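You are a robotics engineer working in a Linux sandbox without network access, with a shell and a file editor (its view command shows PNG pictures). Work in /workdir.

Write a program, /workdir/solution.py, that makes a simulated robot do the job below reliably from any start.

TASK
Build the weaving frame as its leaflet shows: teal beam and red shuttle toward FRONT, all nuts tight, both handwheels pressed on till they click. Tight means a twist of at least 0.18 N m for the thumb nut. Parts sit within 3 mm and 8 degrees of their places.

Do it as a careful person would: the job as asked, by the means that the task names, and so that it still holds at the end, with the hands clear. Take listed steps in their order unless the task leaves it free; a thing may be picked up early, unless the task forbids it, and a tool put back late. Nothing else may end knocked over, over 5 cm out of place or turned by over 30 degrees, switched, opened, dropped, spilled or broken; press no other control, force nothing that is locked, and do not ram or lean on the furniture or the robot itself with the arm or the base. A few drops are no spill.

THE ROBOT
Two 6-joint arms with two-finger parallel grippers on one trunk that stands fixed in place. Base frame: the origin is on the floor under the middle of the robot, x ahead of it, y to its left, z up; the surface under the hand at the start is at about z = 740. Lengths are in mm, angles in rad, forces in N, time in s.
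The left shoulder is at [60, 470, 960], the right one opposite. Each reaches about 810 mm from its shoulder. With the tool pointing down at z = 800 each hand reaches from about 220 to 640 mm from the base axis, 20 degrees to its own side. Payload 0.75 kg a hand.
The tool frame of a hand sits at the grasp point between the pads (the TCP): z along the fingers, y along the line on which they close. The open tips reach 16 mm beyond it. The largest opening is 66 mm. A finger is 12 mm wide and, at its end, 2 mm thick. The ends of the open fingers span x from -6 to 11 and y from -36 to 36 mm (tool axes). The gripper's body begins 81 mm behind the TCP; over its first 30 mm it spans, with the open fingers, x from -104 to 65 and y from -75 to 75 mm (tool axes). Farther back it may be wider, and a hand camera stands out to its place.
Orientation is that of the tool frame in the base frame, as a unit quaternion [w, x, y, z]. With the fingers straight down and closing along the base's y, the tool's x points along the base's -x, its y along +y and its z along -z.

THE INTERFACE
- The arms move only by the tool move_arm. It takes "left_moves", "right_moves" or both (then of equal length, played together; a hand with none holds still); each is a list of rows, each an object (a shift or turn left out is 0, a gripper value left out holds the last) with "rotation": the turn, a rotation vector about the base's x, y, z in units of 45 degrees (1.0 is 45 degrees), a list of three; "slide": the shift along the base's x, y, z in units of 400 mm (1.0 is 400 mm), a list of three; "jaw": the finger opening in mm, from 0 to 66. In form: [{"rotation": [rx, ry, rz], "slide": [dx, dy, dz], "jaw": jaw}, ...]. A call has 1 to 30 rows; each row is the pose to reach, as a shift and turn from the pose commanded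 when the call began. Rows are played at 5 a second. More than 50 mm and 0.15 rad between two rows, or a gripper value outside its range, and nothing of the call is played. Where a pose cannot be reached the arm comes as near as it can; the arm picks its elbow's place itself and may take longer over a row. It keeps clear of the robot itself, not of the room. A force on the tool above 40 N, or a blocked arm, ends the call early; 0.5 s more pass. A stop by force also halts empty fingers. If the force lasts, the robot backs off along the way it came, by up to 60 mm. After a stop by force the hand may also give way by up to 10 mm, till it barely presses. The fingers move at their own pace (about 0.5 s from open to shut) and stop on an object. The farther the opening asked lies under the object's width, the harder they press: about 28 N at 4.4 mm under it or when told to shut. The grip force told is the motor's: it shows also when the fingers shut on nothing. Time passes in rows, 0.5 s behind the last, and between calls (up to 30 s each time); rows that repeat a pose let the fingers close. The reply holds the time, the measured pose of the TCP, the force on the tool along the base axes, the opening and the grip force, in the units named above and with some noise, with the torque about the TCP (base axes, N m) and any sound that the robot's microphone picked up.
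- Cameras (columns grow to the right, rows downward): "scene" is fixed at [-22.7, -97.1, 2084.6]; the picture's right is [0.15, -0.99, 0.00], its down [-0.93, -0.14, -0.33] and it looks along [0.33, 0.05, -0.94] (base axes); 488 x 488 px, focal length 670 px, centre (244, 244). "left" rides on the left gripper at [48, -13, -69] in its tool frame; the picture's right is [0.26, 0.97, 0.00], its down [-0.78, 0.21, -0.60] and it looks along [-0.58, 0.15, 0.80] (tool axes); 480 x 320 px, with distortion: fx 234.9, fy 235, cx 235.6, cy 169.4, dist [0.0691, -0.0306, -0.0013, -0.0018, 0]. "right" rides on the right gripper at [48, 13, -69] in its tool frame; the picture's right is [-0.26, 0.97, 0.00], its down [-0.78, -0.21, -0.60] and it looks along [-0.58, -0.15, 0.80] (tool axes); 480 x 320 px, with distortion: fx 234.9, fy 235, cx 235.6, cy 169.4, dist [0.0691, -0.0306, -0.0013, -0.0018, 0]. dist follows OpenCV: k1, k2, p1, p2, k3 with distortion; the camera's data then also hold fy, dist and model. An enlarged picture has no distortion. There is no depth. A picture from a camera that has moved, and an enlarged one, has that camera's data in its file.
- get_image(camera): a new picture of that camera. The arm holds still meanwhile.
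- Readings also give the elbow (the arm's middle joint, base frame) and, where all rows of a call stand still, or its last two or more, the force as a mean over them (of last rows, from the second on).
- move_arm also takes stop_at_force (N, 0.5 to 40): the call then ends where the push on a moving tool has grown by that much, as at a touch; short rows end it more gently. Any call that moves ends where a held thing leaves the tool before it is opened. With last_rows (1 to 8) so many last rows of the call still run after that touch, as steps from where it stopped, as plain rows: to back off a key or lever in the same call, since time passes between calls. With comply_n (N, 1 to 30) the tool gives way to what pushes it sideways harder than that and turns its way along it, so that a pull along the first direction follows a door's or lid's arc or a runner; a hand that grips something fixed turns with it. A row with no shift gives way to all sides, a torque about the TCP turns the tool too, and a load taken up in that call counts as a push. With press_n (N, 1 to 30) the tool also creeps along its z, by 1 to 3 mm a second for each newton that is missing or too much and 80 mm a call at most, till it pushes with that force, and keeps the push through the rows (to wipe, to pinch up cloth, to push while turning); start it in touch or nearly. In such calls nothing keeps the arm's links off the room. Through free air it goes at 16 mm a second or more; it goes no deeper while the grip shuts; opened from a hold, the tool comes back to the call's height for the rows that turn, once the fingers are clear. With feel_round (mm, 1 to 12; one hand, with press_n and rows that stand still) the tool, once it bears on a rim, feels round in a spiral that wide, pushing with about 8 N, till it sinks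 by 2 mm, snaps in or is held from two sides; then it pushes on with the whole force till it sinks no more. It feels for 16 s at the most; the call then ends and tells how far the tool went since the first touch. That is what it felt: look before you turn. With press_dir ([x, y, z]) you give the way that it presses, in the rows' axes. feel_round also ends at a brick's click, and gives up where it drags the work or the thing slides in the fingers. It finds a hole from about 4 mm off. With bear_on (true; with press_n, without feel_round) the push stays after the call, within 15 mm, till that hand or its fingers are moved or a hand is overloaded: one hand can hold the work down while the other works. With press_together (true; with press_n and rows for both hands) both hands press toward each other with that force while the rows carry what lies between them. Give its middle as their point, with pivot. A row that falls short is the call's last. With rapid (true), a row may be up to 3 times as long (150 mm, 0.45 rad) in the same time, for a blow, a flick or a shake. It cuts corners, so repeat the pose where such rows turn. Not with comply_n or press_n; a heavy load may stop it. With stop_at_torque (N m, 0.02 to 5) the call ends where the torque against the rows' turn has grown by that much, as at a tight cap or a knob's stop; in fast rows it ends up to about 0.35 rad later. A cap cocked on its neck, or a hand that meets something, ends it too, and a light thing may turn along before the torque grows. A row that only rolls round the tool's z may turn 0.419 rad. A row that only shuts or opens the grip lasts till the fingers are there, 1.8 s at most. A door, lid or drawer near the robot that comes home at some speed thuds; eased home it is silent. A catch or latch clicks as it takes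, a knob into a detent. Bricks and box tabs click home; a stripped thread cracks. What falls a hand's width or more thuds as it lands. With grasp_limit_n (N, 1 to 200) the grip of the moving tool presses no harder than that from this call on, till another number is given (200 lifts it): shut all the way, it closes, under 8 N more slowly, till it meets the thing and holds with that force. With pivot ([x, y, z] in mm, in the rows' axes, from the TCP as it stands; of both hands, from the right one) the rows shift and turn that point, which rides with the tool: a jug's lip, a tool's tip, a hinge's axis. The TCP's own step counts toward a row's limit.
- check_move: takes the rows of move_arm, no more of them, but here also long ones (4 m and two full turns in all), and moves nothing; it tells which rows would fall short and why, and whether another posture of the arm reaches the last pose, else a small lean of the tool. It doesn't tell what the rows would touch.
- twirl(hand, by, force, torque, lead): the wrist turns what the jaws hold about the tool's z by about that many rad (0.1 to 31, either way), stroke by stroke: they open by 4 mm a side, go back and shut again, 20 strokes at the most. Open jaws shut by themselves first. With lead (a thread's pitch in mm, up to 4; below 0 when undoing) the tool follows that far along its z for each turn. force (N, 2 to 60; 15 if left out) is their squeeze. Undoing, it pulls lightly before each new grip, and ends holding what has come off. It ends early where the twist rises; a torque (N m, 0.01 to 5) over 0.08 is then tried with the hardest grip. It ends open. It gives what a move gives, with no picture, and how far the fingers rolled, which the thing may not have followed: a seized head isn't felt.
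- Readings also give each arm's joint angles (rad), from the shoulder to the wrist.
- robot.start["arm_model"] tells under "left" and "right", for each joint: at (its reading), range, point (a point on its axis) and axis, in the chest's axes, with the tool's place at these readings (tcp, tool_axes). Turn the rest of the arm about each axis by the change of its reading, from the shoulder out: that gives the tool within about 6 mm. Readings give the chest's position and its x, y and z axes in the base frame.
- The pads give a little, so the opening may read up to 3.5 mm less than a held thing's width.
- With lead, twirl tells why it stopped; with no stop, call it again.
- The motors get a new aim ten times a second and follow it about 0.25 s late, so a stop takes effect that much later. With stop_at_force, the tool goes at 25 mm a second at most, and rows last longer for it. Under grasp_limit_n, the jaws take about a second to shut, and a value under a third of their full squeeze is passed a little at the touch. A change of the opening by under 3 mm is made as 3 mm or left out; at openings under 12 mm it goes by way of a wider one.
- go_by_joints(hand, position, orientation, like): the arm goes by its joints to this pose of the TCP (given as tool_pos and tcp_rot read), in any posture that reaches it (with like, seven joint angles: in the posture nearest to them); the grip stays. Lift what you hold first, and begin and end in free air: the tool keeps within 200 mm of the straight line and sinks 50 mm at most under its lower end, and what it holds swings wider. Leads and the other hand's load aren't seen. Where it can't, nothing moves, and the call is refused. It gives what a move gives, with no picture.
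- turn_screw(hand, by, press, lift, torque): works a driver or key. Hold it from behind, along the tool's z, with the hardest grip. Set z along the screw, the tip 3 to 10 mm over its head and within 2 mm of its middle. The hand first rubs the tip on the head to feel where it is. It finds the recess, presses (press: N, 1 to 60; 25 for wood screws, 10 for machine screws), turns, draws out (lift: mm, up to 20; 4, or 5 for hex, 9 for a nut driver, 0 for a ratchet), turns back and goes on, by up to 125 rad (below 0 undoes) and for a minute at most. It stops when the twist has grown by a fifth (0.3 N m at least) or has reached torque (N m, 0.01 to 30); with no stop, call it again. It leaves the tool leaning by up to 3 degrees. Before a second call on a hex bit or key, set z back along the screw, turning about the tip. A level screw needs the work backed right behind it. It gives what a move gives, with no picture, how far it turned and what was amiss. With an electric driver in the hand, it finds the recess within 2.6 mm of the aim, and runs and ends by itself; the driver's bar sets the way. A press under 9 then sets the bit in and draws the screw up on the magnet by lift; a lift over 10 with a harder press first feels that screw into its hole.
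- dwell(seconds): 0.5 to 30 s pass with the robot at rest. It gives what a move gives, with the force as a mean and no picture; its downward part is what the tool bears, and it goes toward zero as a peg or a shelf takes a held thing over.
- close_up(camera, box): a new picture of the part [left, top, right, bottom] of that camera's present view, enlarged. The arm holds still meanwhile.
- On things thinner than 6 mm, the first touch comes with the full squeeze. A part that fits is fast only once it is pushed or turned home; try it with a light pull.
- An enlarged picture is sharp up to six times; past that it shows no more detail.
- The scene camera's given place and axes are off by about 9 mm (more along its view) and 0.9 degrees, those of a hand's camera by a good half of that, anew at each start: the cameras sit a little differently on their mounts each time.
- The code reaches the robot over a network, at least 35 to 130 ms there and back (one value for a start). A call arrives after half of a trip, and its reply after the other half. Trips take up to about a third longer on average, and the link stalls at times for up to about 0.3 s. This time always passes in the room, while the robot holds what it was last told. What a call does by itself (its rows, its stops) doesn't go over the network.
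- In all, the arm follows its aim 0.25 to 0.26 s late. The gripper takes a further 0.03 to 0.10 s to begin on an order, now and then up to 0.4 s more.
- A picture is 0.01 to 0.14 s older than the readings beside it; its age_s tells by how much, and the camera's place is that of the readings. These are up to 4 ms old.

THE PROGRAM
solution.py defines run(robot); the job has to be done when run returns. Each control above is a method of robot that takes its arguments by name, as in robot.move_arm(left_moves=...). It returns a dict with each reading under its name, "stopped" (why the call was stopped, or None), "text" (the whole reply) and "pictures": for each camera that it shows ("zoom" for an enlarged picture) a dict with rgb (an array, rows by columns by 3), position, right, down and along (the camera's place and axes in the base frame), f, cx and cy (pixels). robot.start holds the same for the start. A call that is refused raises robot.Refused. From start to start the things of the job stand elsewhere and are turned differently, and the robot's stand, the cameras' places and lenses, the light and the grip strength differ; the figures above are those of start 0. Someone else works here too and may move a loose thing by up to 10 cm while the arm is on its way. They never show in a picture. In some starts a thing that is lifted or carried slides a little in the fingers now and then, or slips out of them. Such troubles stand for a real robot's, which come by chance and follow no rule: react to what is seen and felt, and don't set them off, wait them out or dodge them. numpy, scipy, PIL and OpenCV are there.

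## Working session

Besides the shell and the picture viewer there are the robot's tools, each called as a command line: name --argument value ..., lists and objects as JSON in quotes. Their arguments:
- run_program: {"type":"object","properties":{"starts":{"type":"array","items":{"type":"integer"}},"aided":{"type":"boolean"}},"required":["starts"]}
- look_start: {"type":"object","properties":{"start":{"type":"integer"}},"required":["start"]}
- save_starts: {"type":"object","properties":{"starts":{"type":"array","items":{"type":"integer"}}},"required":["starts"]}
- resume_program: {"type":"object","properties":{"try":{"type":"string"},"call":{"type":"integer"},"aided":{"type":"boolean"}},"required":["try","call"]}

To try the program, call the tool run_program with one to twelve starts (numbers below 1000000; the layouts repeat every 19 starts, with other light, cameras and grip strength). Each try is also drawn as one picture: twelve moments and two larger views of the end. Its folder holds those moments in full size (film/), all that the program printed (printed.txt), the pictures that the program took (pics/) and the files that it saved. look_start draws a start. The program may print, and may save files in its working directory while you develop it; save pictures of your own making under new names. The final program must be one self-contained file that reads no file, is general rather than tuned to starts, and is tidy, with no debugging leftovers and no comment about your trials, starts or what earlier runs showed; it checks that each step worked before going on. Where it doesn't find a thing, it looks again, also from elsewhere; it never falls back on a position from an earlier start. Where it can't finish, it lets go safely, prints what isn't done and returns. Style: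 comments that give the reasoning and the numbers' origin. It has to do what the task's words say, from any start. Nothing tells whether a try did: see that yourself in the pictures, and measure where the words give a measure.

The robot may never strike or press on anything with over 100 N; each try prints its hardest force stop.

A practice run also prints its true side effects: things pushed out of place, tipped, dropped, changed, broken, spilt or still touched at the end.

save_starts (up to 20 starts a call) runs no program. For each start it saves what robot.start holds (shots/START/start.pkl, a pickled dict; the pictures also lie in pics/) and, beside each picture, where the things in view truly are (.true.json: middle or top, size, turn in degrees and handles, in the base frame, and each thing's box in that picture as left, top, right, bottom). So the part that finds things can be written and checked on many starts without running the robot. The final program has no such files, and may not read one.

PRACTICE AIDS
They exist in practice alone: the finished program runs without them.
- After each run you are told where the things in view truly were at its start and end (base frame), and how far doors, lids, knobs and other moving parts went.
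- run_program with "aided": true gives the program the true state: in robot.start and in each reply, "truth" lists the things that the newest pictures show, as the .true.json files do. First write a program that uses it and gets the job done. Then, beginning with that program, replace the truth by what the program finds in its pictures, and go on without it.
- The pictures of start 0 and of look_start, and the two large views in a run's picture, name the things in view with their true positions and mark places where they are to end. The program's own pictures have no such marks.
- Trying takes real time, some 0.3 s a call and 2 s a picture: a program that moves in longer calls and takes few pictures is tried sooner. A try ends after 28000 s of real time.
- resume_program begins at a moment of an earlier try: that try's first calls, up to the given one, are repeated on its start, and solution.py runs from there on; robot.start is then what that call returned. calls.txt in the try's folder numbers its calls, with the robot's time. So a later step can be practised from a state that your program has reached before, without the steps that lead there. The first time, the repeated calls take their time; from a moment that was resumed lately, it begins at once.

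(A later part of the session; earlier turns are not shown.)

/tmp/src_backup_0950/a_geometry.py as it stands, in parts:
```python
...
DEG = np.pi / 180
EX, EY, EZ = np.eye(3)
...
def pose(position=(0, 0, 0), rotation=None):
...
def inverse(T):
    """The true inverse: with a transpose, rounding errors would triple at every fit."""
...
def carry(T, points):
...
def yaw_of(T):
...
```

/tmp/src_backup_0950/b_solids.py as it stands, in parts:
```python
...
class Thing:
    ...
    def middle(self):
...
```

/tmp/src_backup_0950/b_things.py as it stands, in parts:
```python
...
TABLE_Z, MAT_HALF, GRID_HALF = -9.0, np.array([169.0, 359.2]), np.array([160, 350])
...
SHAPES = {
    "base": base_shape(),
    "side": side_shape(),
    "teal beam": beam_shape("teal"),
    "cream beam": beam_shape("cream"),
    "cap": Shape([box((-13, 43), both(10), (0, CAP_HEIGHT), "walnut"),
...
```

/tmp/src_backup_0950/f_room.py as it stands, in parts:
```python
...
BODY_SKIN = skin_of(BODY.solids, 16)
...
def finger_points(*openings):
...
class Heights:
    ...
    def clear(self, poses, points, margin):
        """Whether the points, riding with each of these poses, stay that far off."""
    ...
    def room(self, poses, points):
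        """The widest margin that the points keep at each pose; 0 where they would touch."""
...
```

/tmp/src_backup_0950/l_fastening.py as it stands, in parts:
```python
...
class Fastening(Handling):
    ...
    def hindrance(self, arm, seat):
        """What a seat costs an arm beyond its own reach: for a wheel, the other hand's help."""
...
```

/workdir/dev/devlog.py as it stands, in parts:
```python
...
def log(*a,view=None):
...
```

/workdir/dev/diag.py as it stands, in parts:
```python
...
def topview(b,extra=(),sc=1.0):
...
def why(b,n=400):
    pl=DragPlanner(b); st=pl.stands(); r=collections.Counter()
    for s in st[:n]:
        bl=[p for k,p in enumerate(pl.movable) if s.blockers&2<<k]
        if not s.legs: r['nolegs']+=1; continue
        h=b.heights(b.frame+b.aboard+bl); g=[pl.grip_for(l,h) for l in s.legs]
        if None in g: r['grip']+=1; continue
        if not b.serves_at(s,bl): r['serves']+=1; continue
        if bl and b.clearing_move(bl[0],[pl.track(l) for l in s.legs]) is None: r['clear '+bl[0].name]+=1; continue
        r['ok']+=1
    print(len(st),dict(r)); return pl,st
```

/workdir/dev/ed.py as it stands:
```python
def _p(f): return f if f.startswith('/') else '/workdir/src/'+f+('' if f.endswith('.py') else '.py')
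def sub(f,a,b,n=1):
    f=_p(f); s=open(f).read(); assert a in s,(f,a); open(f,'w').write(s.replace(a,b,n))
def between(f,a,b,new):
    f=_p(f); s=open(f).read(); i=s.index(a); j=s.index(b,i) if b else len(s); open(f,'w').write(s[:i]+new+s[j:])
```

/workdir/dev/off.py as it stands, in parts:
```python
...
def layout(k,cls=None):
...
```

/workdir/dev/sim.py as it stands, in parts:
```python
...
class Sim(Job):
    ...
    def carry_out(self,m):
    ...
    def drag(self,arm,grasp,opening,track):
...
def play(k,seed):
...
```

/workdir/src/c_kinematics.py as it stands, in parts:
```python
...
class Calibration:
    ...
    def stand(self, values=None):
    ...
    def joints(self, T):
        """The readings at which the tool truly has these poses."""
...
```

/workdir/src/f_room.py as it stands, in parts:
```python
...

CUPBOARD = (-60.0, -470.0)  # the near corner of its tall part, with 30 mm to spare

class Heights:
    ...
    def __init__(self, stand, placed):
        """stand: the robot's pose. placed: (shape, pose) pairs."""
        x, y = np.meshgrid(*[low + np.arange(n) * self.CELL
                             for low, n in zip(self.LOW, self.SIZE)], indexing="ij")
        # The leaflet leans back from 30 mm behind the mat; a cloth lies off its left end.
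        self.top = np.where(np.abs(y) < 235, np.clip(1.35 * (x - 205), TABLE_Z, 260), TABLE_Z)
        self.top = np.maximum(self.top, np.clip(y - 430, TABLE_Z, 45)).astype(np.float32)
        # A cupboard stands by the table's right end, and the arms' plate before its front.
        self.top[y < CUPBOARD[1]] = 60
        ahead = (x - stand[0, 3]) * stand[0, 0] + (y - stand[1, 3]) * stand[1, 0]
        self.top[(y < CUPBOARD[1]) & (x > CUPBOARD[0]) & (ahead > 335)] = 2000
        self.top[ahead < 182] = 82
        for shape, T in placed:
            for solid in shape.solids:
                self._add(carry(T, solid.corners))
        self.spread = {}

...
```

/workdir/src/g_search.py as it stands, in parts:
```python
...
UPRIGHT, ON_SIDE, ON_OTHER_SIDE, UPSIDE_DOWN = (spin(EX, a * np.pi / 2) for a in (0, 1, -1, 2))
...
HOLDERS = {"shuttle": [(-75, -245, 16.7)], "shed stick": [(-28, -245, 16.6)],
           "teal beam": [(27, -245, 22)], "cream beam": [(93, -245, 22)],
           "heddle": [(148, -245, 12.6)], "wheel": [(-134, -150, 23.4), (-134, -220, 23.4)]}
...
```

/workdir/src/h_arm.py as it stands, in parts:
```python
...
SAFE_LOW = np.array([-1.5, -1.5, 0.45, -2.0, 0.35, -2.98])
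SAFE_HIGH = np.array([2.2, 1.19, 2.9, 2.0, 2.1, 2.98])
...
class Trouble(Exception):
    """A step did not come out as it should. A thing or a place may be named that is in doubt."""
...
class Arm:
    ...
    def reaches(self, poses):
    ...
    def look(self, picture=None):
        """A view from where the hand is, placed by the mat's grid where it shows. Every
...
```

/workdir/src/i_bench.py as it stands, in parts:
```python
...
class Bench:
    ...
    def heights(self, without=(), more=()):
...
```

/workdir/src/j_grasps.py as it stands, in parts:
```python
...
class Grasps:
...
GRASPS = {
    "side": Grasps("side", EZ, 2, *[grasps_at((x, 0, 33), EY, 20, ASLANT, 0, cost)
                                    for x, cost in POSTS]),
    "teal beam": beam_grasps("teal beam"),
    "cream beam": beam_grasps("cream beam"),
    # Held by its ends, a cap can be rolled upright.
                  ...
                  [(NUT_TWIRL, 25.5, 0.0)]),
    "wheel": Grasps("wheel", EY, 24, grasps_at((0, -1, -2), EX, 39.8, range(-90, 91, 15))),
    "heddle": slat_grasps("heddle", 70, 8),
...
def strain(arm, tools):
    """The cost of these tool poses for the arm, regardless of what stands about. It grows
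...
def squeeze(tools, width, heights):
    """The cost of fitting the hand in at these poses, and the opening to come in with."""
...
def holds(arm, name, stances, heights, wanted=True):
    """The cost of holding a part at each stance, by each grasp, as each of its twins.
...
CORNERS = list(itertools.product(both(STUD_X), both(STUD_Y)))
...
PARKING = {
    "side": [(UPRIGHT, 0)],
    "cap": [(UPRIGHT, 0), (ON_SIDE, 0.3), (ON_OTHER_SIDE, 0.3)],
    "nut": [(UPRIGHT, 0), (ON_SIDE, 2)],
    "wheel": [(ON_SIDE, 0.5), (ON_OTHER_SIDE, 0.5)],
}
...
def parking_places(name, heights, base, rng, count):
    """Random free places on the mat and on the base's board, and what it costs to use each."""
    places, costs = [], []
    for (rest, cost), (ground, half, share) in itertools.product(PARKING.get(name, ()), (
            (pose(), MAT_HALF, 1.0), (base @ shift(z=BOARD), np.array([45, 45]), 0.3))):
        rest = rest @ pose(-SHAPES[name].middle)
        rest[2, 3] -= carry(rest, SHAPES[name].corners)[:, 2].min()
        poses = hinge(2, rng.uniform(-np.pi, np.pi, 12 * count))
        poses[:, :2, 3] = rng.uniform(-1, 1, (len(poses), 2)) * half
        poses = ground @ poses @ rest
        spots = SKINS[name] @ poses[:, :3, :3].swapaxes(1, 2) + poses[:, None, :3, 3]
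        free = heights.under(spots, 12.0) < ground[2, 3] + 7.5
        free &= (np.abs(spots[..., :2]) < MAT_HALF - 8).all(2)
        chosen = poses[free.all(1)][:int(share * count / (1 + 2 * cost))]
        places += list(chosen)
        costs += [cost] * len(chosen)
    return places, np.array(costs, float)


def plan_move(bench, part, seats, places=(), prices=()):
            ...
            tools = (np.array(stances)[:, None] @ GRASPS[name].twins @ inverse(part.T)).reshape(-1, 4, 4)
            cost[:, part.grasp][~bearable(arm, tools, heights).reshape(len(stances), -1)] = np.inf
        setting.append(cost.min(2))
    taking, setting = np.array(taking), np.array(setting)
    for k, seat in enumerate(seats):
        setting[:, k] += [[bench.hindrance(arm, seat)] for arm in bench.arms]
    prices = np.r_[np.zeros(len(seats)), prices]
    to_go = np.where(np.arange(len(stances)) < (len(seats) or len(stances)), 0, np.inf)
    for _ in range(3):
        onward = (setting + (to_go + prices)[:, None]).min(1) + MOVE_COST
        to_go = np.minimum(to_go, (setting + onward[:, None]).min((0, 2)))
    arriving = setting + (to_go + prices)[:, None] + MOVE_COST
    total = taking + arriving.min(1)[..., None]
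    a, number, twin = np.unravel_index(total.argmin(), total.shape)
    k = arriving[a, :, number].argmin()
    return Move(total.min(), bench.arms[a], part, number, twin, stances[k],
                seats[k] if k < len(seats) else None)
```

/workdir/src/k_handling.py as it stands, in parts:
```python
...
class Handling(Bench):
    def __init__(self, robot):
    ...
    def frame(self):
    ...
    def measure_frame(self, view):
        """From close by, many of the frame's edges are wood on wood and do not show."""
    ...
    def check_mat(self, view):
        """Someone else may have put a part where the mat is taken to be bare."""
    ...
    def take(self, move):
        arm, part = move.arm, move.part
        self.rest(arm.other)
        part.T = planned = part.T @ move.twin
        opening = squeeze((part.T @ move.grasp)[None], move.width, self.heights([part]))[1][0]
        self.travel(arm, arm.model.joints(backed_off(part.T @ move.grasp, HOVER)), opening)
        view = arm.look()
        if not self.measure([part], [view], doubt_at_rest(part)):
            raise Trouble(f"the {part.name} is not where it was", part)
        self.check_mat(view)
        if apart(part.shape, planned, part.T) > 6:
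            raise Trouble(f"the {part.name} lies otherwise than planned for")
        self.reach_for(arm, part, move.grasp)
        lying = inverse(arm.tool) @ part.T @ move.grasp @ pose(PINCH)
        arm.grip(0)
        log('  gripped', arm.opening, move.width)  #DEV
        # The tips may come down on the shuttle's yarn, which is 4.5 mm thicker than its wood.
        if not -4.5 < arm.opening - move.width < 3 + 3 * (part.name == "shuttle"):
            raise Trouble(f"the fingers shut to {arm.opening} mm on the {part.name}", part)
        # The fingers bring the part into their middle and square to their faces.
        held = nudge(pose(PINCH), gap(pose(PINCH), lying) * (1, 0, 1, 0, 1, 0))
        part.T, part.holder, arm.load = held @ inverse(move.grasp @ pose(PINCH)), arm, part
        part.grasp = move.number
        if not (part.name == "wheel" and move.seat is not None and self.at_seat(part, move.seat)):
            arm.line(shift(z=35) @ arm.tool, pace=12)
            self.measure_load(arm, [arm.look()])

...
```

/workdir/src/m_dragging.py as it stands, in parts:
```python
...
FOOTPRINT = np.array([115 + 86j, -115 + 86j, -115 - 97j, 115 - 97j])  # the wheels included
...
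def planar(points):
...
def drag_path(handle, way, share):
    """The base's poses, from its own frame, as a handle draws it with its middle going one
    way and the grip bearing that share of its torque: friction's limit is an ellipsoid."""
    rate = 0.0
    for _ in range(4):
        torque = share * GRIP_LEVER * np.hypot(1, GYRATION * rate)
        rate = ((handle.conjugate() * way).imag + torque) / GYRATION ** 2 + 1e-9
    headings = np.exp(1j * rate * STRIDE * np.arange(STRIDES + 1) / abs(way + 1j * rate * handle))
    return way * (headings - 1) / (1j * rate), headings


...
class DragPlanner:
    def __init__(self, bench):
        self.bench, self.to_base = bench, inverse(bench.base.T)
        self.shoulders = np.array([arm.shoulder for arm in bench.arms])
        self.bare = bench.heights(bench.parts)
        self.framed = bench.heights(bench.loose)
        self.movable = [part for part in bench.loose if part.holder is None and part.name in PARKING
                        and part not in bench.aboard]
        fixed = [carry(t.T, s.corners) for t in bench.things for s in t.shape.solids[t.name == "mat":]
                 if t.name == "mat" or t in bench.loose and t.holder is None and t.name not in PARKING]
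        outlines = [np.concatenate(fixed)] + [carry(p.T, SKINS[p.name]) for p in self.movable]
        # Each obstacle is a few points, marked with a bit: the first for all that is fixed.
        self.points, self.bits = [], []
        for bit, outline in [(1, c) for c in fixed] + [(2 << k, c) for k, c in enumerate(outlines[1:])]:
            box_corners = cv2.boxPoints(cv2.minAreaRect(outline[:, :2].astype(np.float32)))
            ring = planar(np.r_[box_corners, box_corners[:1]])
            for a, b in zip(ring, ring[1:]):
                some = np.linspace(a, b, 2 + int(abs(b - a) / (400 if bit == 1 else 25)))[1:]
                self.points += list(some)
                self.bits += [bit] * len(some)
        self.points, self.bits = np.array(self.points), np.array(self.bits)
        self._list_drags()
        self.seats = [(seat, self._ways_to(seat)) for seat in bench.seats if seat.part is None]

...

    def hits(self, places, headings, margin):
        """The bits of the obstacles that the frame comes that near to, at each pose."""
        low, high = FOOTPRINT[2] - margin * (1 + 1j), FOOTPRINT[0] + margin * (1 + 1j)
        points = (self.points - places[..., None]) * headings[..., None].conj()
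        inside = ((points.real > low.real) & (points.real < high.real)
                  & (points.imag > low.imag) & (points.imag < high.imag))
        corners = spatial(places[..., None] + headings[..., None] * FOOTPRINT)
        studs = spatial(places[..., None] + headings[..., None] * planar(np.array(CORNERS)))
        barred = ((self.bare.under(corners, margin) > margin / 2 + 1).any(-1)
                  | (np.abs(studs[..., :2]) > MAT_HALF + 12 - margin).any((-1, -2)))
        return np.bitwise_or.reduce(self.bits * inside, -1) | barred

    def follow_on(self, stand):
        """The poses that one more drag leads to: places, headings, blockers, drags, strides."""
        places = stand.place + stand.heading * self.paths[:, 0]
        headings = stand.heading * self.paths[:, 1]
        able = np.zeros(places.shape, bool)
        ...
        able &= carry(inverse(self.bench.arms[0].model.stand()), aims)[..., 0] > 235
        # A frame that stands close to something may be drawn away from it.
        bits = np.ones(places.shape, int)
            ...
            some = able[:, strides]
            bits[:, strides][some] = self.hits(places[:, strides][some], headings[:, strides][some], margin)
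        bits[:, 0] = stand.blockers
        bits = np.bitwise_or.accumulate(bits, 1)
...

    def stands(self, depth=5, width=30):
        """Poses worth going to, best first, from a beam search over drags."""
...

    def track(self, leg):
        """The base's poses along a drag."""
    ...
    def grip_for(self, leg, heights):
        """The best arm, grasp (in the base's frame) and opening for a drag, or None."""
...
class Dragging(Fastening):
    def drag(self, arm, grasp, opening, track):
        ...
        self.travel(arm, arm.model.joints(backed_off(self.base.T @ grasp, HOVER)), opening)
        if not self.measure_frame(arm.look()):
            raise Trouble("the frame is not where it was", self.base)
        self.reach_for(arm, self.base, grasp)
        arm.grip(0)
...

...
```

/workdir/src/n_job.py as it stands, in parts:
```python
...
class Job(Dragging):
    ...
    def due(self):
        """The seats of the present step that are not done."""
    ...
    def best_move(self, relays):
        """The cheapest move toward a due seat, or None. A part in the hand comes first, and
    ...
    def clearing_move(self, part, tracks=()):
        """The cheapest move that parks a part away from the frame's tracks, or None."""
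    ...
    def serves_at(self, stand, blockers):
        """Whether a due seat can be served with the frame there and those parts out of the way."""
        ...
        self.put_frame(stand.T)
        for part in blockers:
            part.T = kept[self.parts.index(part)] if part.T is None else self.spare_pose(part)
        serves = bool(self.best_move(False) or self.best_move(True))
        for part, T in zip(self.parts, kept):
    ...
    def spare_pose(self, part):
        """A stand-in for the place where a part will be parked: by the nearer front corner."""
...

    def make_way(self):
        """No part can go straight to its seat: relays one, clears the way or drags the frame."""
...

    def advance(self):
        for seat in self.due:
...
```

View /workdir/pics/a.png

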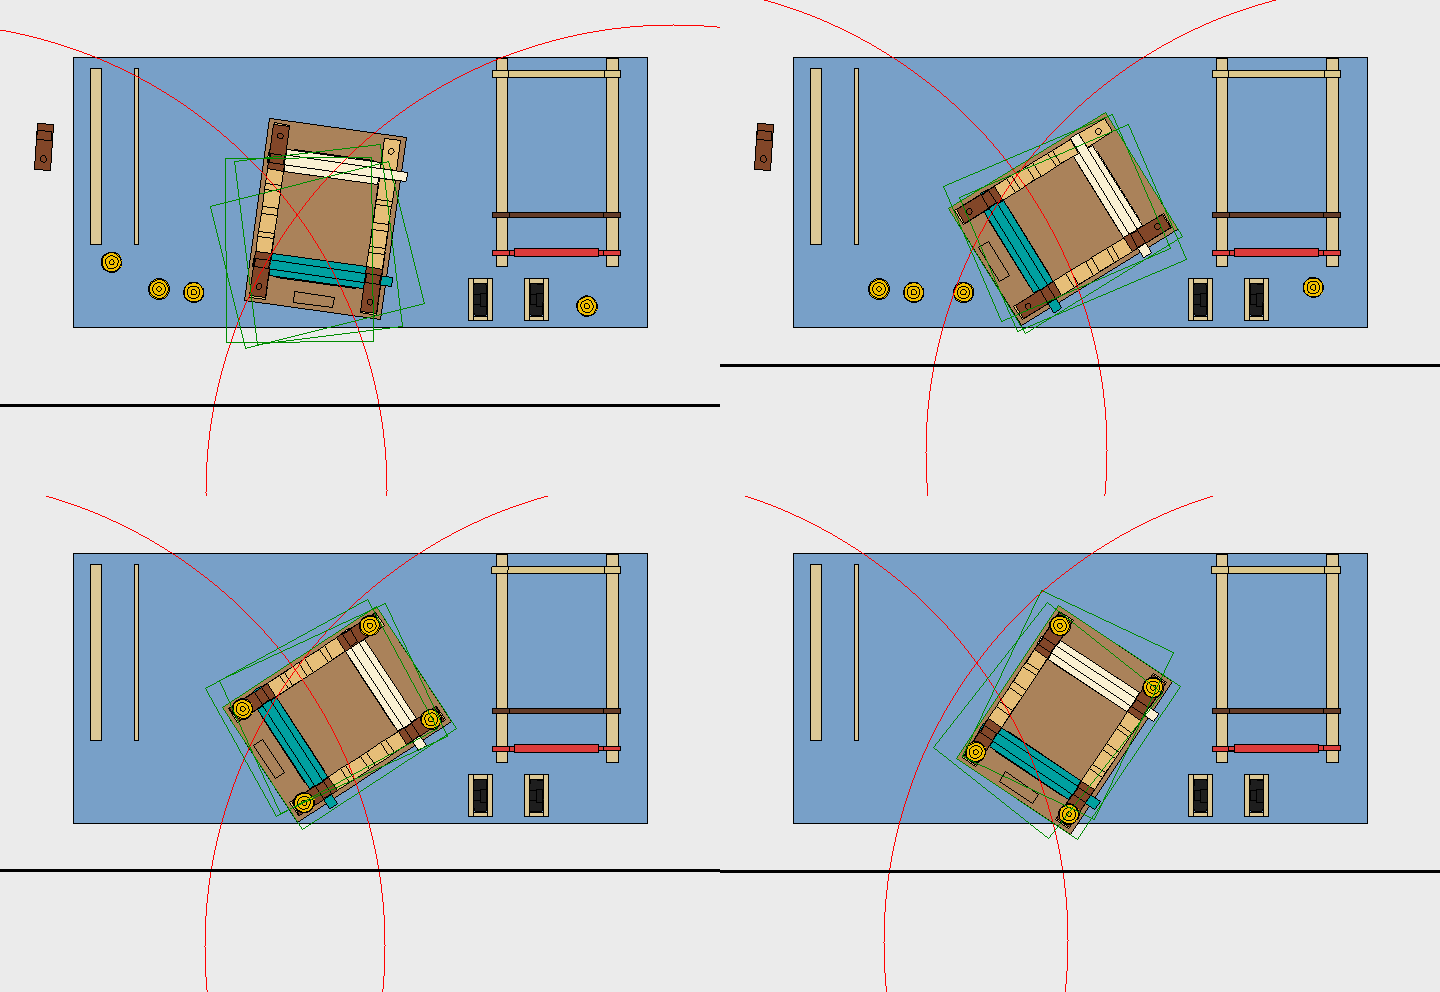

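```bash
cd /workdir/dev; cat > t47.py <<'EOF'
from sim import *
def why_take(b,p):
    g=GRASPS[p.name]; h=b.heights([p]); print(p.name,p.middle.round(),p.T[:3,2].round(2),round(yaw_of(p.T)/DEG))
    tools=(p.T@g.twins@g.poses[:,None]).reshape(-1,4,4); W=np.repeat(g.widths,len(g.twins))
    able=(tools[:,2,2]<-.55)&(np.abs(tools[:,2,1])<.55)
    for a in b.arms:
        s=strain(a,tools[able]); q=a.model.joints(tools[able]); sq=np.array([squeeze(t[None],w,h)[0][0] for t,w in zip(tools[able],W[able])])
        print(' ',a.name,'able',able.sum(),'strain ok',np.isfinite(s).sum(),'squeeze ok',np.isfinite(sq).sum(),'both',np.isfinite(s+sq).sum(), 'body',h.clear(tools[able],BODY_SKIN,6.).sum())
        print('    low',(q<SAFE_LOW).sum(0),'high',(q>SAFE_HIGH).sum(0))
        c=holds(a,p.name,[p.T],h)[0].min(1); print('    grasps',[(k,round(v,1),g.poses[k][:3,2].round(1).tolist()) for k,v in enumerate(c) if np.isfinite(v)][:30])
for k in (10,4,18):
    b=play(k,0)
    for p in b.loose:
        if p.name==b.due[0].name: why_take(b,p)
    s=b.due[0]
    for s in b.due:
      for a in b.arms:
        c=holds(a,s.name,[b.base.T@s.last_held],b.heights(),s.grasps)[0].min(1); print('seat',s.T[:2,3],a.name,[(k,round(v,1)) for k,v in enumerate(c) if np.isfinite(v)][:30],b.hindrance(a,s))
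    pickle.dump([(p.T,None if p.seat is None else b.seats.index(p.seat)) for p in b.parts],open(f'/tmp/fail{k}.pkl','wb'))
EOF
timeout 570 python t47.py q | cut -c1-420 | sed 's/np.float64//g'
```

```text
10 0 FAIL drags 1 parks 2 13s side:l2.4 nut:r2.2>park[-142, -283, 0] nut:l2.2>park[-87, 311, 0] DRAG:l(-33,44,-8) side:l4.1 teal :r2.2 cream:r2.2 cap:l2.2 cap:l2.8 cap:l7.0 TROUBLE no way to bring the cap to its place
cap [ 57. 396.   0.] [-0.04 -0.02 -1.  ] -122
  left able 28 strain ok 22 squeeze ok 12 both 10 body 19
    low [0 0 2 2 2 0] high [0 2 0 0 2 0]
    grasps [(0, (0.5), [0.3, 0.0, 1.0]), (1, (0.7), [0.3, 0.0, 1.0]), (44, (1.5), [-0.3, 0.0, 1.0]), (45, (0.4), [-0.3, 0.0, 1.0]), (46, (0.6), [-0.0, 0.0, 1.0]), (47, (0.1), [-0.0, 0.0, 1.0]), (48, (1.7), [0.0, -0.3, 1.0]), (49, (1.9), [0.0, -0.3, 1.0]), (94, (0.8), [0.0, 0.0, 1.0]), (95, (0.8), [0.0, 0.0, 1.0])]
  right able 28 strain ok 0 squeeze ok 12 both 0 body 19
    low [ 0  0 28  0  0  0] high [ 0 28  0  0  2  0]
    grasps []
seat [ 95. -70.] left [] 0.0
seat [ 95. -70.] right [(20, (1.0)), (21, (1.2)), (22, (0.2)), (23, (0.2)), (24, (0.1)), (25, (0.4)), (26, (0.8)), (27, (1.4)), (29, (2.5)), (64, (2.9)), (65, (2.1)), (66, (1.5)), (67, (0.9)), (68, (0.8)), (69, (0.5)), (70, (0.6)), (71, (0.6)), (73, 
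4 0 FAIL drags 2 parks 5 54s side:l2.5 DRAG:l(51,52,-33) side:l2.6 cream:r2.4 teal :r2.5 cap:l2.3 cap:l2.4 nut:l2.4>park[-92, 323, 0] DRAG:r(-32,29,-57) cap:l5.1>park[-3, 26, 22] cap:r2.2 cap:l12.4>park[24, 209, 10] cap:l9.1>park[94, 55, 6] cap:r4.4 nut:l2.3 nut:l2.5 nut:r3.2 nut:l4.7>park[-26, 26, 16] nut:r2.4 TROUBLE no way to bring the wheel to its place
wheel [-134. -150.   23.] [-0.    0.01  1.  ] 0
  left able 70 strain ok 0 squeeze ok 9 both 0 body 22
    low [ 0  0 62  0  3  0] high [ 0 65  0  0 12  6]
    grasps []
  right able 70 strain ok 30 squeeze ok 9 both 2 body 22
    low [0 0 0 4 2 0] high [0 0 0 6 0 4]
    grasps [(12, (0.9), [0.0, 0.0, -1.0]), (13, (0.9), [0.0, 0.0, -1.0])]
wheel [-134. -220.   23.] [-0.   -0.01  1.  ] -1
  left able 70 strain ok 0 squeeze ok 9 both 0 body 30
    low [ 0  0 70  0  0  0] high [ 0 70  0  0 12  6]
    grasps []
  right able 70 strain ok 29 squeeze ok 9 both 2 body 30
    low [0 0 0 2 4 4] high [ 0  0  4 10  0  1]
    grasps [(12, (0.9), [0.0, 0.0, -1.0]), (13, (0.9), [0.0, 0.0, -1.0])]
seat [-66. -89.] left [] 0.11750486164657327
seat [-66. -89.] right [(14, (2.1))] 0.2096006205320644
seat [ 66. -89.] left [(15, (2.7))] 0.11750486164657327
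seat [ 66. -89.] right [(14, (1.2)), (15, (2.3)), (17, (2.6))] 0.1536267203254829
18 0 FAIL drags 1 parks 3 61s side:r2.2 side:l2.6 teal :r2.2 cream:r2.2 cap:l2.3 cap:l5.0 nut:r2.2>park[-119, -291, 0] DRAG:r(-39,20,-34) cap:l2.5 cap:l5.7>park[-77, 230, 6] cap:r2.2 nut:r2.9 nut:r2.9 nut:r3.3 nut:l4.8>park[-37, 162, 0] nut:r2.6 TROUBLE no way to bring the wheel to its place
wheel [-134. -150.   23.] [-0.    0.01  1.  ] 0
  left able 70 strain ok 0 squeeze ok 9 both 0 body 26
    low [ 0  0 70  0  0  0] high [ 0 70  0  0 10  6]
    grasps []
  right able 70 strain ok 27 squeeze ok 9 both 2 body 26
    low [0 0 0 4 4 4] high [0 0 4 8 0 0]
    grasps [(12, (0.9), [0.0, 0.0, -1.0]), (13, (0.9), [0.0, 0.0, -1.0])]
wheel [-134. -220.   24.] [0.   0.02 1.  ] 0
  left able 70 strain ok 0 squeeze ok 9 both 0 body 35
    low [ 0  0 70  0  0  0] high [ 0 70  0  0 10  6]
    grasps []
  right able 70 strain ok 27 squeeze ok 9 both 2 body 35
    low [0 0 0 2 4 3] high [0 0 6 6 0 2]
    grasps [(12, (0.9), [0.0, 0.0, -1.0]), (13, (0.9), [0.0, 0.0, -1.0])]
seat [-66. -89.] left [] 0.08627126907122024
seat [-66. -89.] right [(14, (1.6)), (15, (2.0))] 0.588810083301532
seat [ 66. -89.] left [] 0.08627126907122024
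seat [ 66. -89.] right [(14, (1.0)), (15, (2.0)), (16, (0.9)), (17, (1.2)), (19, (2.0))] 0.21990254899328718
```

```bash
cd /workdir/dev; cat > t48.py <<'EOF'
from sim import *
for k in (8,4,18,0,10,2):
    b=layout(k,Sim); g=GRASPS['wheel']
    for p in b.parts:
        if p.name!='wheel': continue
        h=b.heights([p]); print(k,p.middle.round(1),p.T[:3,1].round(2), 'stand',b.arms[1].model.stand()[:3,3].round())
        a=b.arms[1]
        for n in (14,15,16,17,18,19):
            tools=p.T@g.twins@g.poses[n]; ok=(tools[:,2,2]<-.55)&(np.abs(tools[:,2,1])<.55); t=tools[ok]
            print('   ',n,'tilt',(np.arcsin(t[:,2,1])/DEG).round().astype(int),'spare',a.reaches(t).round(2),'body',h.room(t,BODY_SKIN),'fing',h.room(t,finger_points(46)),h.room(t,finger_points(52)))
        if k not in (4,8): break
EOF
python t48.py | cut -c1-250
```

```text
8 [-133.9 -150.1   22.9] [-0.    1.   -0.02] stand [-388.  -20. -750.]
    14 tilt [  0 -15 -30  30  15] spare [ 0.03  0.2   0.22 -0.21 -0.15] body [12. 12. 12.  0.  0.] fing [6. 0. 0. 0. 0.] [6. 0. 0. 0. 0.]
    15 tilt [  0  15  30 -30 -15] spare [ 0.03  0.2   0.22 -0.21 -0.15] body [12.  12.  12.   0.   0.8] fing [6. 0. 0. 0. 0.] [6. 0. 0. 0. 0.]
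    16 tilt [  0 -15 -30  30  15] spare [-0.04  0.13  0.22 -0.63 -0.72] body [ 6.  12.   3.5  0.   0. ] fing [6. 0. 0. 0. 0.] [6. 0. 0. 0. 0.]
    17 tilt [  0  15  30 -30 -15] spare [-0.03  0.15  0.22 -0.58 -0.71] body [12.  12.   3.5  0.   0. ] fing [6. 0. 0. 0. 0.] [6. 0. 0. 0. 0.]
    18 tilt [  0 -15 -30  30  15] spare [-0.05  0.06  0.19 -1.05 -0.6 ] body [0. 6. 0. 0. 0.] fing [3.5 0.  0.  0.  0. ] [3.5 0.  0.  0.  0. ]
    19 tilt [  0  15  30 -30 -15] spare [-0.03  0.07  0.22 -1.07 -0.6 ] body [0. 6. 0. 0. 0.] fing [6. 0. 0. 0. 0.] [3.5 0.  0.  0.  0. ]
8 [-134.2 -220.2   23.2] [0.02 1.   0.  ] stand [-388.  -20. -750.]
    14 tilt [  0 -15 -30  30  15] spare [ 0.01  0.19  0.21 -0.21 -0.21] body [12. 12. 12.  0.  0.] fing [6. 0. 0. 0. 0.] [6. 0. 0. 0. 0.]
    15 tilt [  0  15  30 -30 -15] spare [ 0.02  0.19  0.21 -0.21 -0.19] body [12. 12. 12.  0.  0.] fing [6. 0. 0. 0. 0.] [6. 0. 0. 0. 0.]
    16 tilt [  0 -15 -30  30  15] spare [-0.05  0.12  0.22 -0.92 -0.63] body [ 3.5 12.   6.   0.   0. ] fing [6. 0. 0. 0. 0.] [6. 0. 0. 0. 0.]
    17 tilt [  0  15  30 -30 -15] spare [-0.04  0.13  0.22 -0.89 -0.62] body [12.  12.   3.5  0.   0. ] fing [6. 0. 0. 0. 0.] [6. 0. 0. 0. 0.]
    18 tilt [  0 -15 -30  30  15] spare [-0.04  0.04  0.18 -0.87 -0.47] body [0. 6. 0. 0. 0.] fing [3.5 0.  0.  0.  0. ] [2. 0. 0. 0. 0.]
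    19 tilt [  0  15  30 -30 -15] spare [-0.04  0.06  0.2  -0.89 -0.47] body [0. 6. 0. 0. 0.] fing [3.5 0.  0.  0.  0. ] [3.5 0.  0.  0.  0. ]
4 [-134.  -149.9   23.2] [-0.    1.   -0.01] stand [-378.   80. -750.]
    14 tilt [  0 -15 -30  30  15] spare [-0.01  0.17  0.19 -0.21 -0.28] body [12. 12. 12.  0.  0.] fing [6. 0. 0. 0. 0.] [3.5 0.  0.  0.  0. ]
    15 tilt [  0  15  30 -30 -15] spare [ 0.    0.17  0.19 -0.21 -0.26] body [12.  12.  12.   0.   0.8] fing [6. 0. 0. 0. 0.] [3.5 0.  0.  0.  0. ]
    16 tilt [  0 -15 -30  30  15] spare [-0.07  0.09  0.18 -1.08 -0.5 ] body [ 6.  12.   3.5  0.   0. ] fing [6. 0. 0. 0. 0.] [3.5 0.  0.  0.  0. ]
    17 tilt [  0  15  30 -30 -15] spare [-0.07  0.11  0.18 -1.05 -0.5 ] body [12.  12.   3.5  0.   0. ] fing [6. 0. 0. 0. 0.] [3.5 0.  0.  0.  0. ]
    18 tilt [  0 -15 -30  30  15] spare [-0.07  0.01  0.14 -0.71 -0.32] body [0. 0. 0. 0. 0.] fing [3.5 0.  0.  0.  0. ] [3.5 0.  0.  0.  0. ]
    19 tilt [  0  15  30 -30 -15] spare [-0.07  0.02  0.17 -0.74 -0.33] body [0. 6. 0. 0. 0.] fing [6. 0. 0. 0. 0.] [3.5 0.  0.  0.  0. ]
4 [-134.1 -219.9   23.3] [0.02 1.   0.01] stand [-378.   80. -750.]
    14 tilt [  0 -15 -30  30  15] spare [-0.02  0.17  0.19 -0.65 -0.55] body [12. 12. 12.  0.  0.] fing [6. 0. 0. 0. 0.] [3.5 0.  0.  0.  0. ]
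    15 tilt [  0  15  30 -30 -15] spare [-0.01  0.17  0.19 -0.59 -0.56] body [12. 12. 12.  0.  0.] fing [6. 0. 0. 0. 0.] [3.5 0.  0.  0.  0. ]
    16 tilt [  0 -15 -30  30  15] spare [-0.08  0.08  0.18 -0.88 -0.24] body [ 3.5 12.   6.   0.   0. ] fing [6. 0. 0. 0. 0.] [3.5 0.  0.  0.  0. ]
    17 tilt [  0  15  30 -30 -15] spare [-0.08  0.1   0.18 -0.91 -0.25] body [ 6.  12.   3.5  0.   0. ] fing [6. 0. 0. 0. 0.] [3.5 0.  0.  0.  0. ]
    18 tilt [  0 -15 -30  30  15] spare [-0.08  0.    0.13 -0.34 -0.17] body [0. 0. 0. 0. 0.] fing [3.5 0.  0.  0.  0. ] [2. 0. 0. 0. 0.]
    19 tilt [  0  15  30 -30 -15] spare [-0.08  0.01  0.16 -0.37 -0.17] body [0.  3.5 0.  0.  0. ] fing [3.5 0.  0.  0.  0. ] [2. 0. 0. 0. 0.]
18 [-134.1 -150.1   23.1] [ 0.    1.   -0.01] stand [-381.  130. -751.]
    14 tilt [  0 -15 -30  30  15] spare [-0.01  0.17  0.21 -0.4  -1.01] body [12. 12. 12.  0.  0.] fing [6. 0. 0. 0. 0.] [6. 0. 0. 0. 0.]
    15 tilt [  0  15  30 -30 -15] spare [-0.01  0.18  0.21 -0.34 -0.34] body [12.  12.  12.   0.   0.8] fing [6. 0. 0. 0. 0.] [6. 0. 0. 0. 0.]
    16 tilt [  0 -15 -30  30  15] spare [-0.08  0.09  0.23 -1.06 -0.39] body [ 6. 12.  6.  0.  0.] fing [6. 0. 0. 0. 0.] [6. 0. 0. 0. 0.]
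    17 tilt [  0  15  30 -30 -15] spare [-0.07  0.1   0.23 -1.1  -0.4 ] body [12.  12.   3.5  0.   0. ] fing [6. 0. 0. 0. 0.] [6. 0. 0. 0. 0.]
    18 tilt [  0 -15 -30  30  15] spare [-0.08  0.01  0.14 -0.53 -0.18] body [0. 6. 0. 0. 0.] fing [3.5 0.  0.  0.  0. ] [3.5 0.  0.  0.  0. ]
    19 tilt [  0  15  30 -30 -15] spare [-0.08  0.02  0.17 -0.56 -0.19] body [0. 6. 0. 0. 0.] fing [6. 0. 0. 0. 0.] [3.5 0.  0.  0.  0. ]
0 [-133.9 -220.1   23.3] [ 0.    1.   -0.01] stand [-475.   30. -750.]
    14 tilt [  0 -15 -30  30  15] spare [ 0.13  0.47  0.6  -0.54 -0.23] body [12. 12. 12. 12. 12.] fing [6. 0. 0. 0. 0.] [6. 0. 0. 0. 0.]
    15 tilt [  0  15  30 -30 -15] spare [ 0.14  0.47  0.6  -0.47 -0.22] body [12. 12. 12. 12. 12.] fing [6. 0. 0. 0. 0.] [6. 0. 0. 0. 0.]
    16 tilt [  0 -15 -30  30  15] spare [ 0.17  0.44  0.61 -0.74 -0.01] body [12.  12.   3.5 12.  12. ] fing [6. 0. 0. 0. 0.] [6. 0. 0. 0. 0.]
    17 tilt [  0  15  30 -30 -15] spare [ 0.17  0.44  0.61 -0.77 -0.03] body [12.  12.   3.5 12.  12. ] fing [6. 0. 0. 0. 0.] [6. 0. 0. 0. 0.]
    18 tilt [  0 -15 -30  30  15] spare [ 0.38  0.53  0.57 -0.33  0.1 ] body [12.  6.  0. 12. 12.] fing [3.5 0.  0.  0.  0. ] [2. 0. 0. 0. 0.]
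    19 tilt [  0  15  30 -30 -15] spare [ 0.36  0.53  0.57 -0.35 -0.13] body [12.  6.  0. 12. 12.] fing [6. 0. 0. 0. 0.] [3.5 0.  0.  0.  0. ]
10 [-134.  -220.    23.1] [ 0.01  1.   -0.  ] stand [-434.   83. -749.]
    14 tilt [  0 -15 -30  30  15] spare [ 0.1   0.43  0.52 -0.87 -0.25] body [12.  12.  12.   0.   0.8] fing [6. 0. 0. 0. 0.] [6. 0. 0. 0. 0.]
    15 tilt [  0  15  30 -30 -15] spare [ 0.11  0.43  0.52 -0.81 -0.25] body [12.  12.  12.   0.   0.8] fing [6. 0. 0. 0. 0.] [6. 0. 0. 0. 0.]
    16 tilt [  0 -15 -30  30  15] spare [ 0.21  0.39  0.5  -0.62  0.1 ] body [12. 12.  6.  0.  2.] fing [6. 0. 0. 0. 0.] [6. 0. 0. 0. 0.]
    17 tilt [  0  15  30 -30 -15] spare [ 0.21  0.4   0.5  -0.65 -0.15] body [12.  12.   3.5  0.   0.8] fing [6. 0. 0. 0. 0.] [6. 0. 0. 0. 0.]
    18 tilt [  0 -15 -30  30  15] spare [ 0.24  0.33  0.45 -0.16  0.11] body [12.   6.   0.   0.   0.8] fing [3.5 0.  0.  0.  0. ] [2. 0. 0. 0. 0.]
    19 tilt [  0  15  30 -30 -15] spare [ 0.19  0.34  0.47 -0.19  0.04] body [12.   6.   0.   0.   0.8] fing [6. 0. 0. 0. 0.] [3.5 0.  0.  0.  0. ]
2 [-133.9 -149.9   23.2] [ 0.  1. -0.] stand [-444.   30. -749.]
    14 tilt [  0 -15 -30  30  15] spare [ 0.16  0.48  0.53 -0.02 -0.14] body [12. 12. 12.  0. 12.] fing [6. 0. 0. 0. 0.] [6. 0. 0. 0. 0.]
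    15 tilt [  0  15  30 -30 -15] spare [ 0.17  0.49  0.54 -0.02 -0.12] body [12. 12. 12.  0. 12.] fing [6. 0. 0. 0. 0.] [6. 0. 0. 0. 0.]
    16 tilt [  0 -15 -30  30  15] spare [ 0.13  0.41  0.52 -1.14 -0.15] body [12.  12.   3.5  0.  12. ] fing [6. 0. 0. 0. 0.] [6. 0. 0. 0. 0.]
    17 tilt [  0  15  30 -30 -15] spare [ 0.13  0.41  0.52 -1.11 -0.12] body [12.  12.   3.5  0.  12. ] fing [6. 0. 0. 0. 0.] [6. 0. 0. 0. 0.]
    18 tilt [  0 -15 -30  30  15] spare [ 0.28  0.36  0.48 -0.66 -0.21] body [12. 12.  0.  0. 12.] fing [3.5 0.  0.  0.  0. ] [3.5 0.  0.  0.  0. ]
    19 tilt [  0  15  30 -30 -15] spare [ 0.28  0.37  0.5  -0.67 -0.21] body [6. 6. 0. 0. 6.] fing [6. 0. 0. 0. 0.] [3.5 0.  0.  0.  0. ]
```

```bash
cd /workdir/dev; cat > /tmp/e3.py <<'EOF'
from ed import *
sub('j_grasps','Grasps("wheel", EY, 24,','Grasps("wheel", EY, 72,')
sub('j_grasps','''(ON_OTHER_SIDE, 0.3)],
    "nut"''','''(ON_OTHER_SIDE, 0.3), (UPSIDE_DOWN, 0.3)],
    "nut"''')
sub('j_grasps','''    for _ in range(3):
        onward''','''    for _ in range(4):
        onward''')
sub('j_grasps','''    places, costs = [], []
    for (rest, cost), (ground, half, share) in itertools.product(PARKING.get(name, ()), (''','''    if name not in PARKING:  # beams and slats can only go back to their holders
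        return [pose(HOLDERS[name][0])], np.array([4.0])
    places, costs = [], []
    for (rest, cost), (ground, half, share) in itertools.product(PARKING[name], (''')
between('m_dragging','    def hits(self, places','    def follow_on(','''    def clearances(self, places, headings):
        """How far the frame stays from each obstacle point and each bound, at these poses."""
        points = (self.points - places[..., None]) * headings[..., None].conj()
        points = np.maximum.reduce([points.real - FOOTPRINT[0].real, FOOTPRINT[2].real - points.real,
                                    points.imag - FOOTPRINT[0].imag, FOOTPRINT[2].imag - points.imag])
        corners = (places[..., None] + headings[..., None] * FOOTPRINT).real
        studs = (places[..., None] + headings[..., None] * planar(np.array(CORNERS))).real
        # The arms' plate, the leaflet, and the mat's edges, which the studs must not pass.
        plate = self.bench.arms[0].model.stand()[0, 3] + PLATE_FRONT
        bounds = [corners.min(-1) - plate, LEAFLET - corners.max(-1), MAT_HALF[0] + 12 - np.abs(studs).max(-1)]
        return np.concatenate([points, np.stack(bounds, -1)], -1)

''')
between('m_dragging','        # A frame that stands close to something may be drawn away from it.','        bits[:, 0] = stand.blockers','''        # The frame keeps 12 mm from everything, or at least comes no nearer than it is.
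        least = np.minimum(self.clearances(np.array(stand.place), np.array(stand.heading)) - 0.5, 12)
        bits = np.ones(places.shape, int)
        bits[able] = np.bitwise_or.reduce(self.bits * (self.clearances(places[able], headings[able]) < least), -1)
''')
sub('m_dragging','self.points, self.bits = np.array(self.points), np.array(self.bits)','self.points, self.bits = np.array(self.points), np.array(self.bits + [1] * 3)')
between('m_dragging','    def __init__(self, bench):','        # Each obstacle is a few points','''    def __init__(self, bench, stuck):
        """stuck: the loose parts that cannot be cleared away."""
        self.bench, self.to_base = bench, inverse(bench.base.T)
        self.shoulders = np.array([arm.shoulder for arm in bench.arms])
        self.bare = bench.heights(bench.parts)
        self.framed = bench.heights(bench.loose)
        lying = [part for part in bench.loose if part.holder is None and part not in bench.aboard]
        self.movable = [part for part in lying if part.name in PARKING and part not in stuck]
        fixed = [solid.corners for solid in SHAPES["mat"].solids[1:]]
        fixed += [carry(part.T, part.shape.corners) for part in lying if part not in self.movable]
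        movable = [carry(part.T, part.shape.corners) for part in self.movable]
''')
sub('m_dragging','enumerate(outlines[1:])','enumerate(movable)')
sub('m_dragging','(400 if bit == 1 else 25)','(60 if bit == 1 else 25)')
sub('f_room','''CUPBOARD = (''','''LEAFLET, PLATE_FRONT = 205.0, 182.0  # x on the mat, and ahead of the robot with 30 mm to spare
CUPBOARD = (''')
sub('f_room','1.35 * (x - 205)','1.35 * (x - LEAFLET)')
sub('f_room','ahead < 182','ahead < PLATE_FRONT')
between('n_job','    def make_way(self):','    def advance(self):','''    def make_way(self, stuck=(), width=30):
        """No part can go straight to its seat: relays one, clears the way or drags the frame."""
        planner = DragPlanner(self, stuck)
        for stand in planner.stands(width):
            blockers = [part for k, part in enumerate(planner.movable) if stand.blockers & 2 << k]
            if not stand.legs:
                move = self.best_move(True)
                if move is not None:
                    return self.carry_out(move)
                continue
            heights = self.heights(self.frame + self.aboard + blockers)
            grips = [planner.grip_for(leg, heights) for leg in stand.legs]
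            if None in grips or not self.serves_at(stand, blockers):
                continue
            tracks = [planner.track(leg) for leg in stand.legs]
            log('PLAN', [(round(t[-1, 0, 3]), round(t[-1, 1, 3]), round(yaw_of(t[-1]) / DEG)) for t in tracks], [p.name for p in blockers], stand.score)  #DEV
            if not blockers:
                return self.drag(*grips[0], tracks[0])
            moves = (self.clearing_move(part, tracks) for part in blockers)
            move = next(filter(None, moves), None)
            return self.make_way((*stuck, *blockers), width) if move is None else self.carry_out(move)
        move = self.best_move(True)
        if move is not None:
            return self.carry_out(move)
        if width < 90:
            return self.make_way(stuck, 90)
        raise Trouble(f"no way to bring the {self.due[0].name} to its place")

''')
sub('m_dragging','def stands(self, depth=5, width=30):','def stands(self, width, depth=5):')
sub('m_dragging','''        if not self.measure_frame(arm.look()):
            raise Trouble("the frame is not where it was", self.base)
''','''        view = arm.look()
        if not self.measure_frame(view):
            raise Trouble("the frame is not where it was", self.base)
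        self.check_mat(view)
''')
sub('n_job','''        for part in blockers:
            part.T = kept[self.parts.index(part)] if part.T is None else self.spare_pose(part)
''','''        for part in blockers:
            part.T = self.spare_pose(part)
''')
sub('/workdir/dev/diag.py','pl=DragPlanner(b); st=pl.stands()','pl=DragPlanner(b,()); st=pl.stands(30)')
EOF
PYTHONPATH=. python /tmp/e3.py; cat > all.sh <<'EOF'
#!/bin/bash
# all layouts on two cores
cd /workdir/dev
(timeout ${T:-560} python sim.py 0 1 2 3 4 5 6 7 15 "$@" > /tmp/simA.txt 2>&1) &
timeout ${T:-560} python sim.py 8 9 10 12 13 16 17 18 "$@" > /tmp/simB.txt 2>&1; wait; cat /tmp/simA.txt /tmp/simB.txt
EOF
chmod +x all.sh; SEED=0,1 ./all.sh q
```

```text
0 0 OK drags 4 parks 3 18s 
0 1 OK drags 4 parks 3 17s 
1 0 OK drags 4 parks 5 18s 
1 1 OK drags 3 parks 5 17s 
2 0 OK drags 2 parks 4 14s 
2 1 OK drags 2 parks 2 8s 
3 0 OK drags 4 parks 2 12s 
3 1 OK drags 4 parks 2 13s 
4 0 OK drags 1 parks 5 12s 
4 1 OK drags 1 parks 5 13s 
5 0 OK drags 5 parks 10 33s 
5 1 OK drags 6 parks 4 15s 
6 0 OK drags 3 parks 6 15s 
6 1 OK drags 6 parks 7 24s 
7 0 OK drags 3 parks 2 12s 
7 1 OK drags 3 parks 2 15s 
15 0 OK drags 9 parks 4 27s 
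15 1 OK drags 5 parks 5 21s 
8 0 OK drags 1 parks 4 9s 
8 1 OK drags 1 parks 4 8s 
9 0 OK drags 1 parks 4 12s 
9 1 OK drags 1 parks 4 11s 
10 0 FAIL drags 1 parks 2 138s side:l2.4 nut:r2.2>park[-142, -283, 0] nut:l2.2>park[-96, 301, 0] DRAG:l(-53,69,-12) side:l2.5 teal :r2.2 cream:r2.2 cap:l2.2 cap:l2.3 cap:l7.0 TROUBLE no way to bring the cap to its place
10 1 FAIL drags 1 parks 2 126s side:l2.4 nut:r2.2>park[-128, -335, 0] nut:l2.2>park[-140, 315, 0] DRAG:l(-55,64,-10) side:l2.6 teal :r2.2 cream:r2.2 cap:l2.2 cap:l2.3 cap:l7.0 TROUBLE no way to bring the cap to its place
12 0 OK drags 2 parks 2 7s 
12 1 OK drags 2 parks 2 7s 
13 0 OK drags 6 parks 8 25s 
13 1 OK drags 4 parks 7 27s 
16 0 OK drags 3 parks 1 5s 
16 1 OK drags 2 parks 2 6s 
17 0 FAIL drags 2 parks 2 118s side:l2.2 nut:r2.2>park[-119, -291, 0] DRAG:l(46,46,-29) side:l2.4 cream:r2.3 teal :r2.3 cap:l2.2 cap:l2.2 DRAG:r(-33,25,-57) cap:l5.3>park[-59, 33, 22] cap:r2.2 TROUBLE no way to bring the cap to its place
```

```bash
cd /workdir/dev; cat > t49.py <<'EOF'
from sim import *
class S2(Sim):
    def make_way(s,*a):
        if sum(x.done for x in s.seats)>=7: raise Trouble('x')
        return super().make_way(*a)
b=layout(10,S2); b.say=[]
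try:
    while b.due: b.advance()
except Trouble: pass
p=[p for p in b.loose if p.name=='cap'][0]; seats=b.due
places,prices=parking_places('cap',b.heights(),b.base.T,b.rng,40)
h=b.heights([p]); st=[b.base.T@s.last_held for s in seats]+places
S=np.array([holds(a,'cap',st,h).min(2) for a in b.arms])
for k,T in enumerate(st):
    print(k,T[:3,3].round(),T[2,:3].round(1),np.isfinite(S[:,k]).sum(1))
cv2.imwrite('/workdir/pics/a.png',topview(b))
EOF
python t49.py | head -150 | awk 'NR<8 || NR%4==0'
```

```text
0 [ 26. -19.  61.] [-0.  0.  1.] [ 1 18]
1 [  57. -110.    6.] [0. 0. 1.] [ 0 14]
2 [-19. 224.   6.] [0. 0. 1.] [20  0]
3 [ 96. 151.   6.] [0. 0. 1.] [7 0]
4 [ 67. 182.   6.] [0. 0. 1.] [12  0]
5 [ -22. -130.    6.] [0. 0. 1.] [ 0 17]
6 [   4. -139.    6.] [0. 0. 1.] [ 0 15]
7 [ 13. 224.   6.] [0. 0. 1.] [15  0]
11 [ 23. -94.   6.] [0. 0. 1.] [ 0 12]
15 [ -40. -114.    6.] [0. 0. 1.] [ 0 13]
19 [  40. -112.    6.] [0. 0. 1.] [ 0 17]
23 [-84. -74.   6.] [0. 0. 1.] [ 0 10]
27 [100. -55.   6.] [0. 0. 1.] [0 8]
31 [-13. 233.   6.] [0. 0. 1.] [20  0]
35 [ 47. 209.   6.] [0. 0. 1.] [19  0]
39 [144.   1.   6.] [0. 0. 1.] [0 3]
43 [-43.  78.  22.] [0. 0. 1.] [ 9 14]
47 [-65.  51.  22.] [ 0. -0.  1.] [4 8]
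51 [-34.  84.  22.] [-0.  0.  1.] [6 6]
55 [116.  20.  10.] [0. 1. 0.] [0 3]
59 [  23. -114.   10.] [0. 1. 0.] [0 9]
63 [-59. 234.  10.] [0. 1. 0.] [14  0]
67 [  89. -131.   10.] [0. 1. 0.] [0 7]
71 [-56. -78.  10.] [0. 1. 0.] [ 0 10]
75 [-97. -73.  10.] [0. 1. 0.] [ 0 14]
79 [-77.  78.  26.] [0. 1. 0.] [0 0]
83 [-26.  83.  26.] [-0.  1.  0.] [6 4]
87 [ 98. -31.  10.] [ 0. -1.  0.] [0 6]
91 [105. -35.  10.] [ 0. -1.  0.] [0 4]
95 [ 23. 202.  10.] [ 0. -1.  0.] [13  0]
99 [133. -51.  10.] [ 0. -1.  0.] [0 6]
103 [ -5. 235.  10.] [ 0. -1.  0.] [19  0]
107 [109. 228.  10.] [ 0. -1.  0.] [12  0]
111 [-49.  69.  26.] [-0. -1.  0.] [3 5]
115 [-60.  78.  26.] [-0. -1.  0.] [6 4]
119 [-59. 215.  12.] [ 0.  0. -1.] [14  0]
123 [-85. -96.  12.] [ 0.  0. -1.] [ 0 15]
127 [ 41. -85.  12.] [ 0.  0. -1.] [ 0 13]
131 [83. 23. 12.] [ 0.  0. -1.] [0 0]
135 [-54. 213.  12.] [ 0.  0. -1.] [16  0]
139 [-125.  -75.   12.] [ 0.  0. -1.] [0 8]
143 [-58.  55.  28.] [-0.  0. -1.] [7 7]
147 [-53. 100.  28.] [ 0.  0. -1.] [4 5]
```

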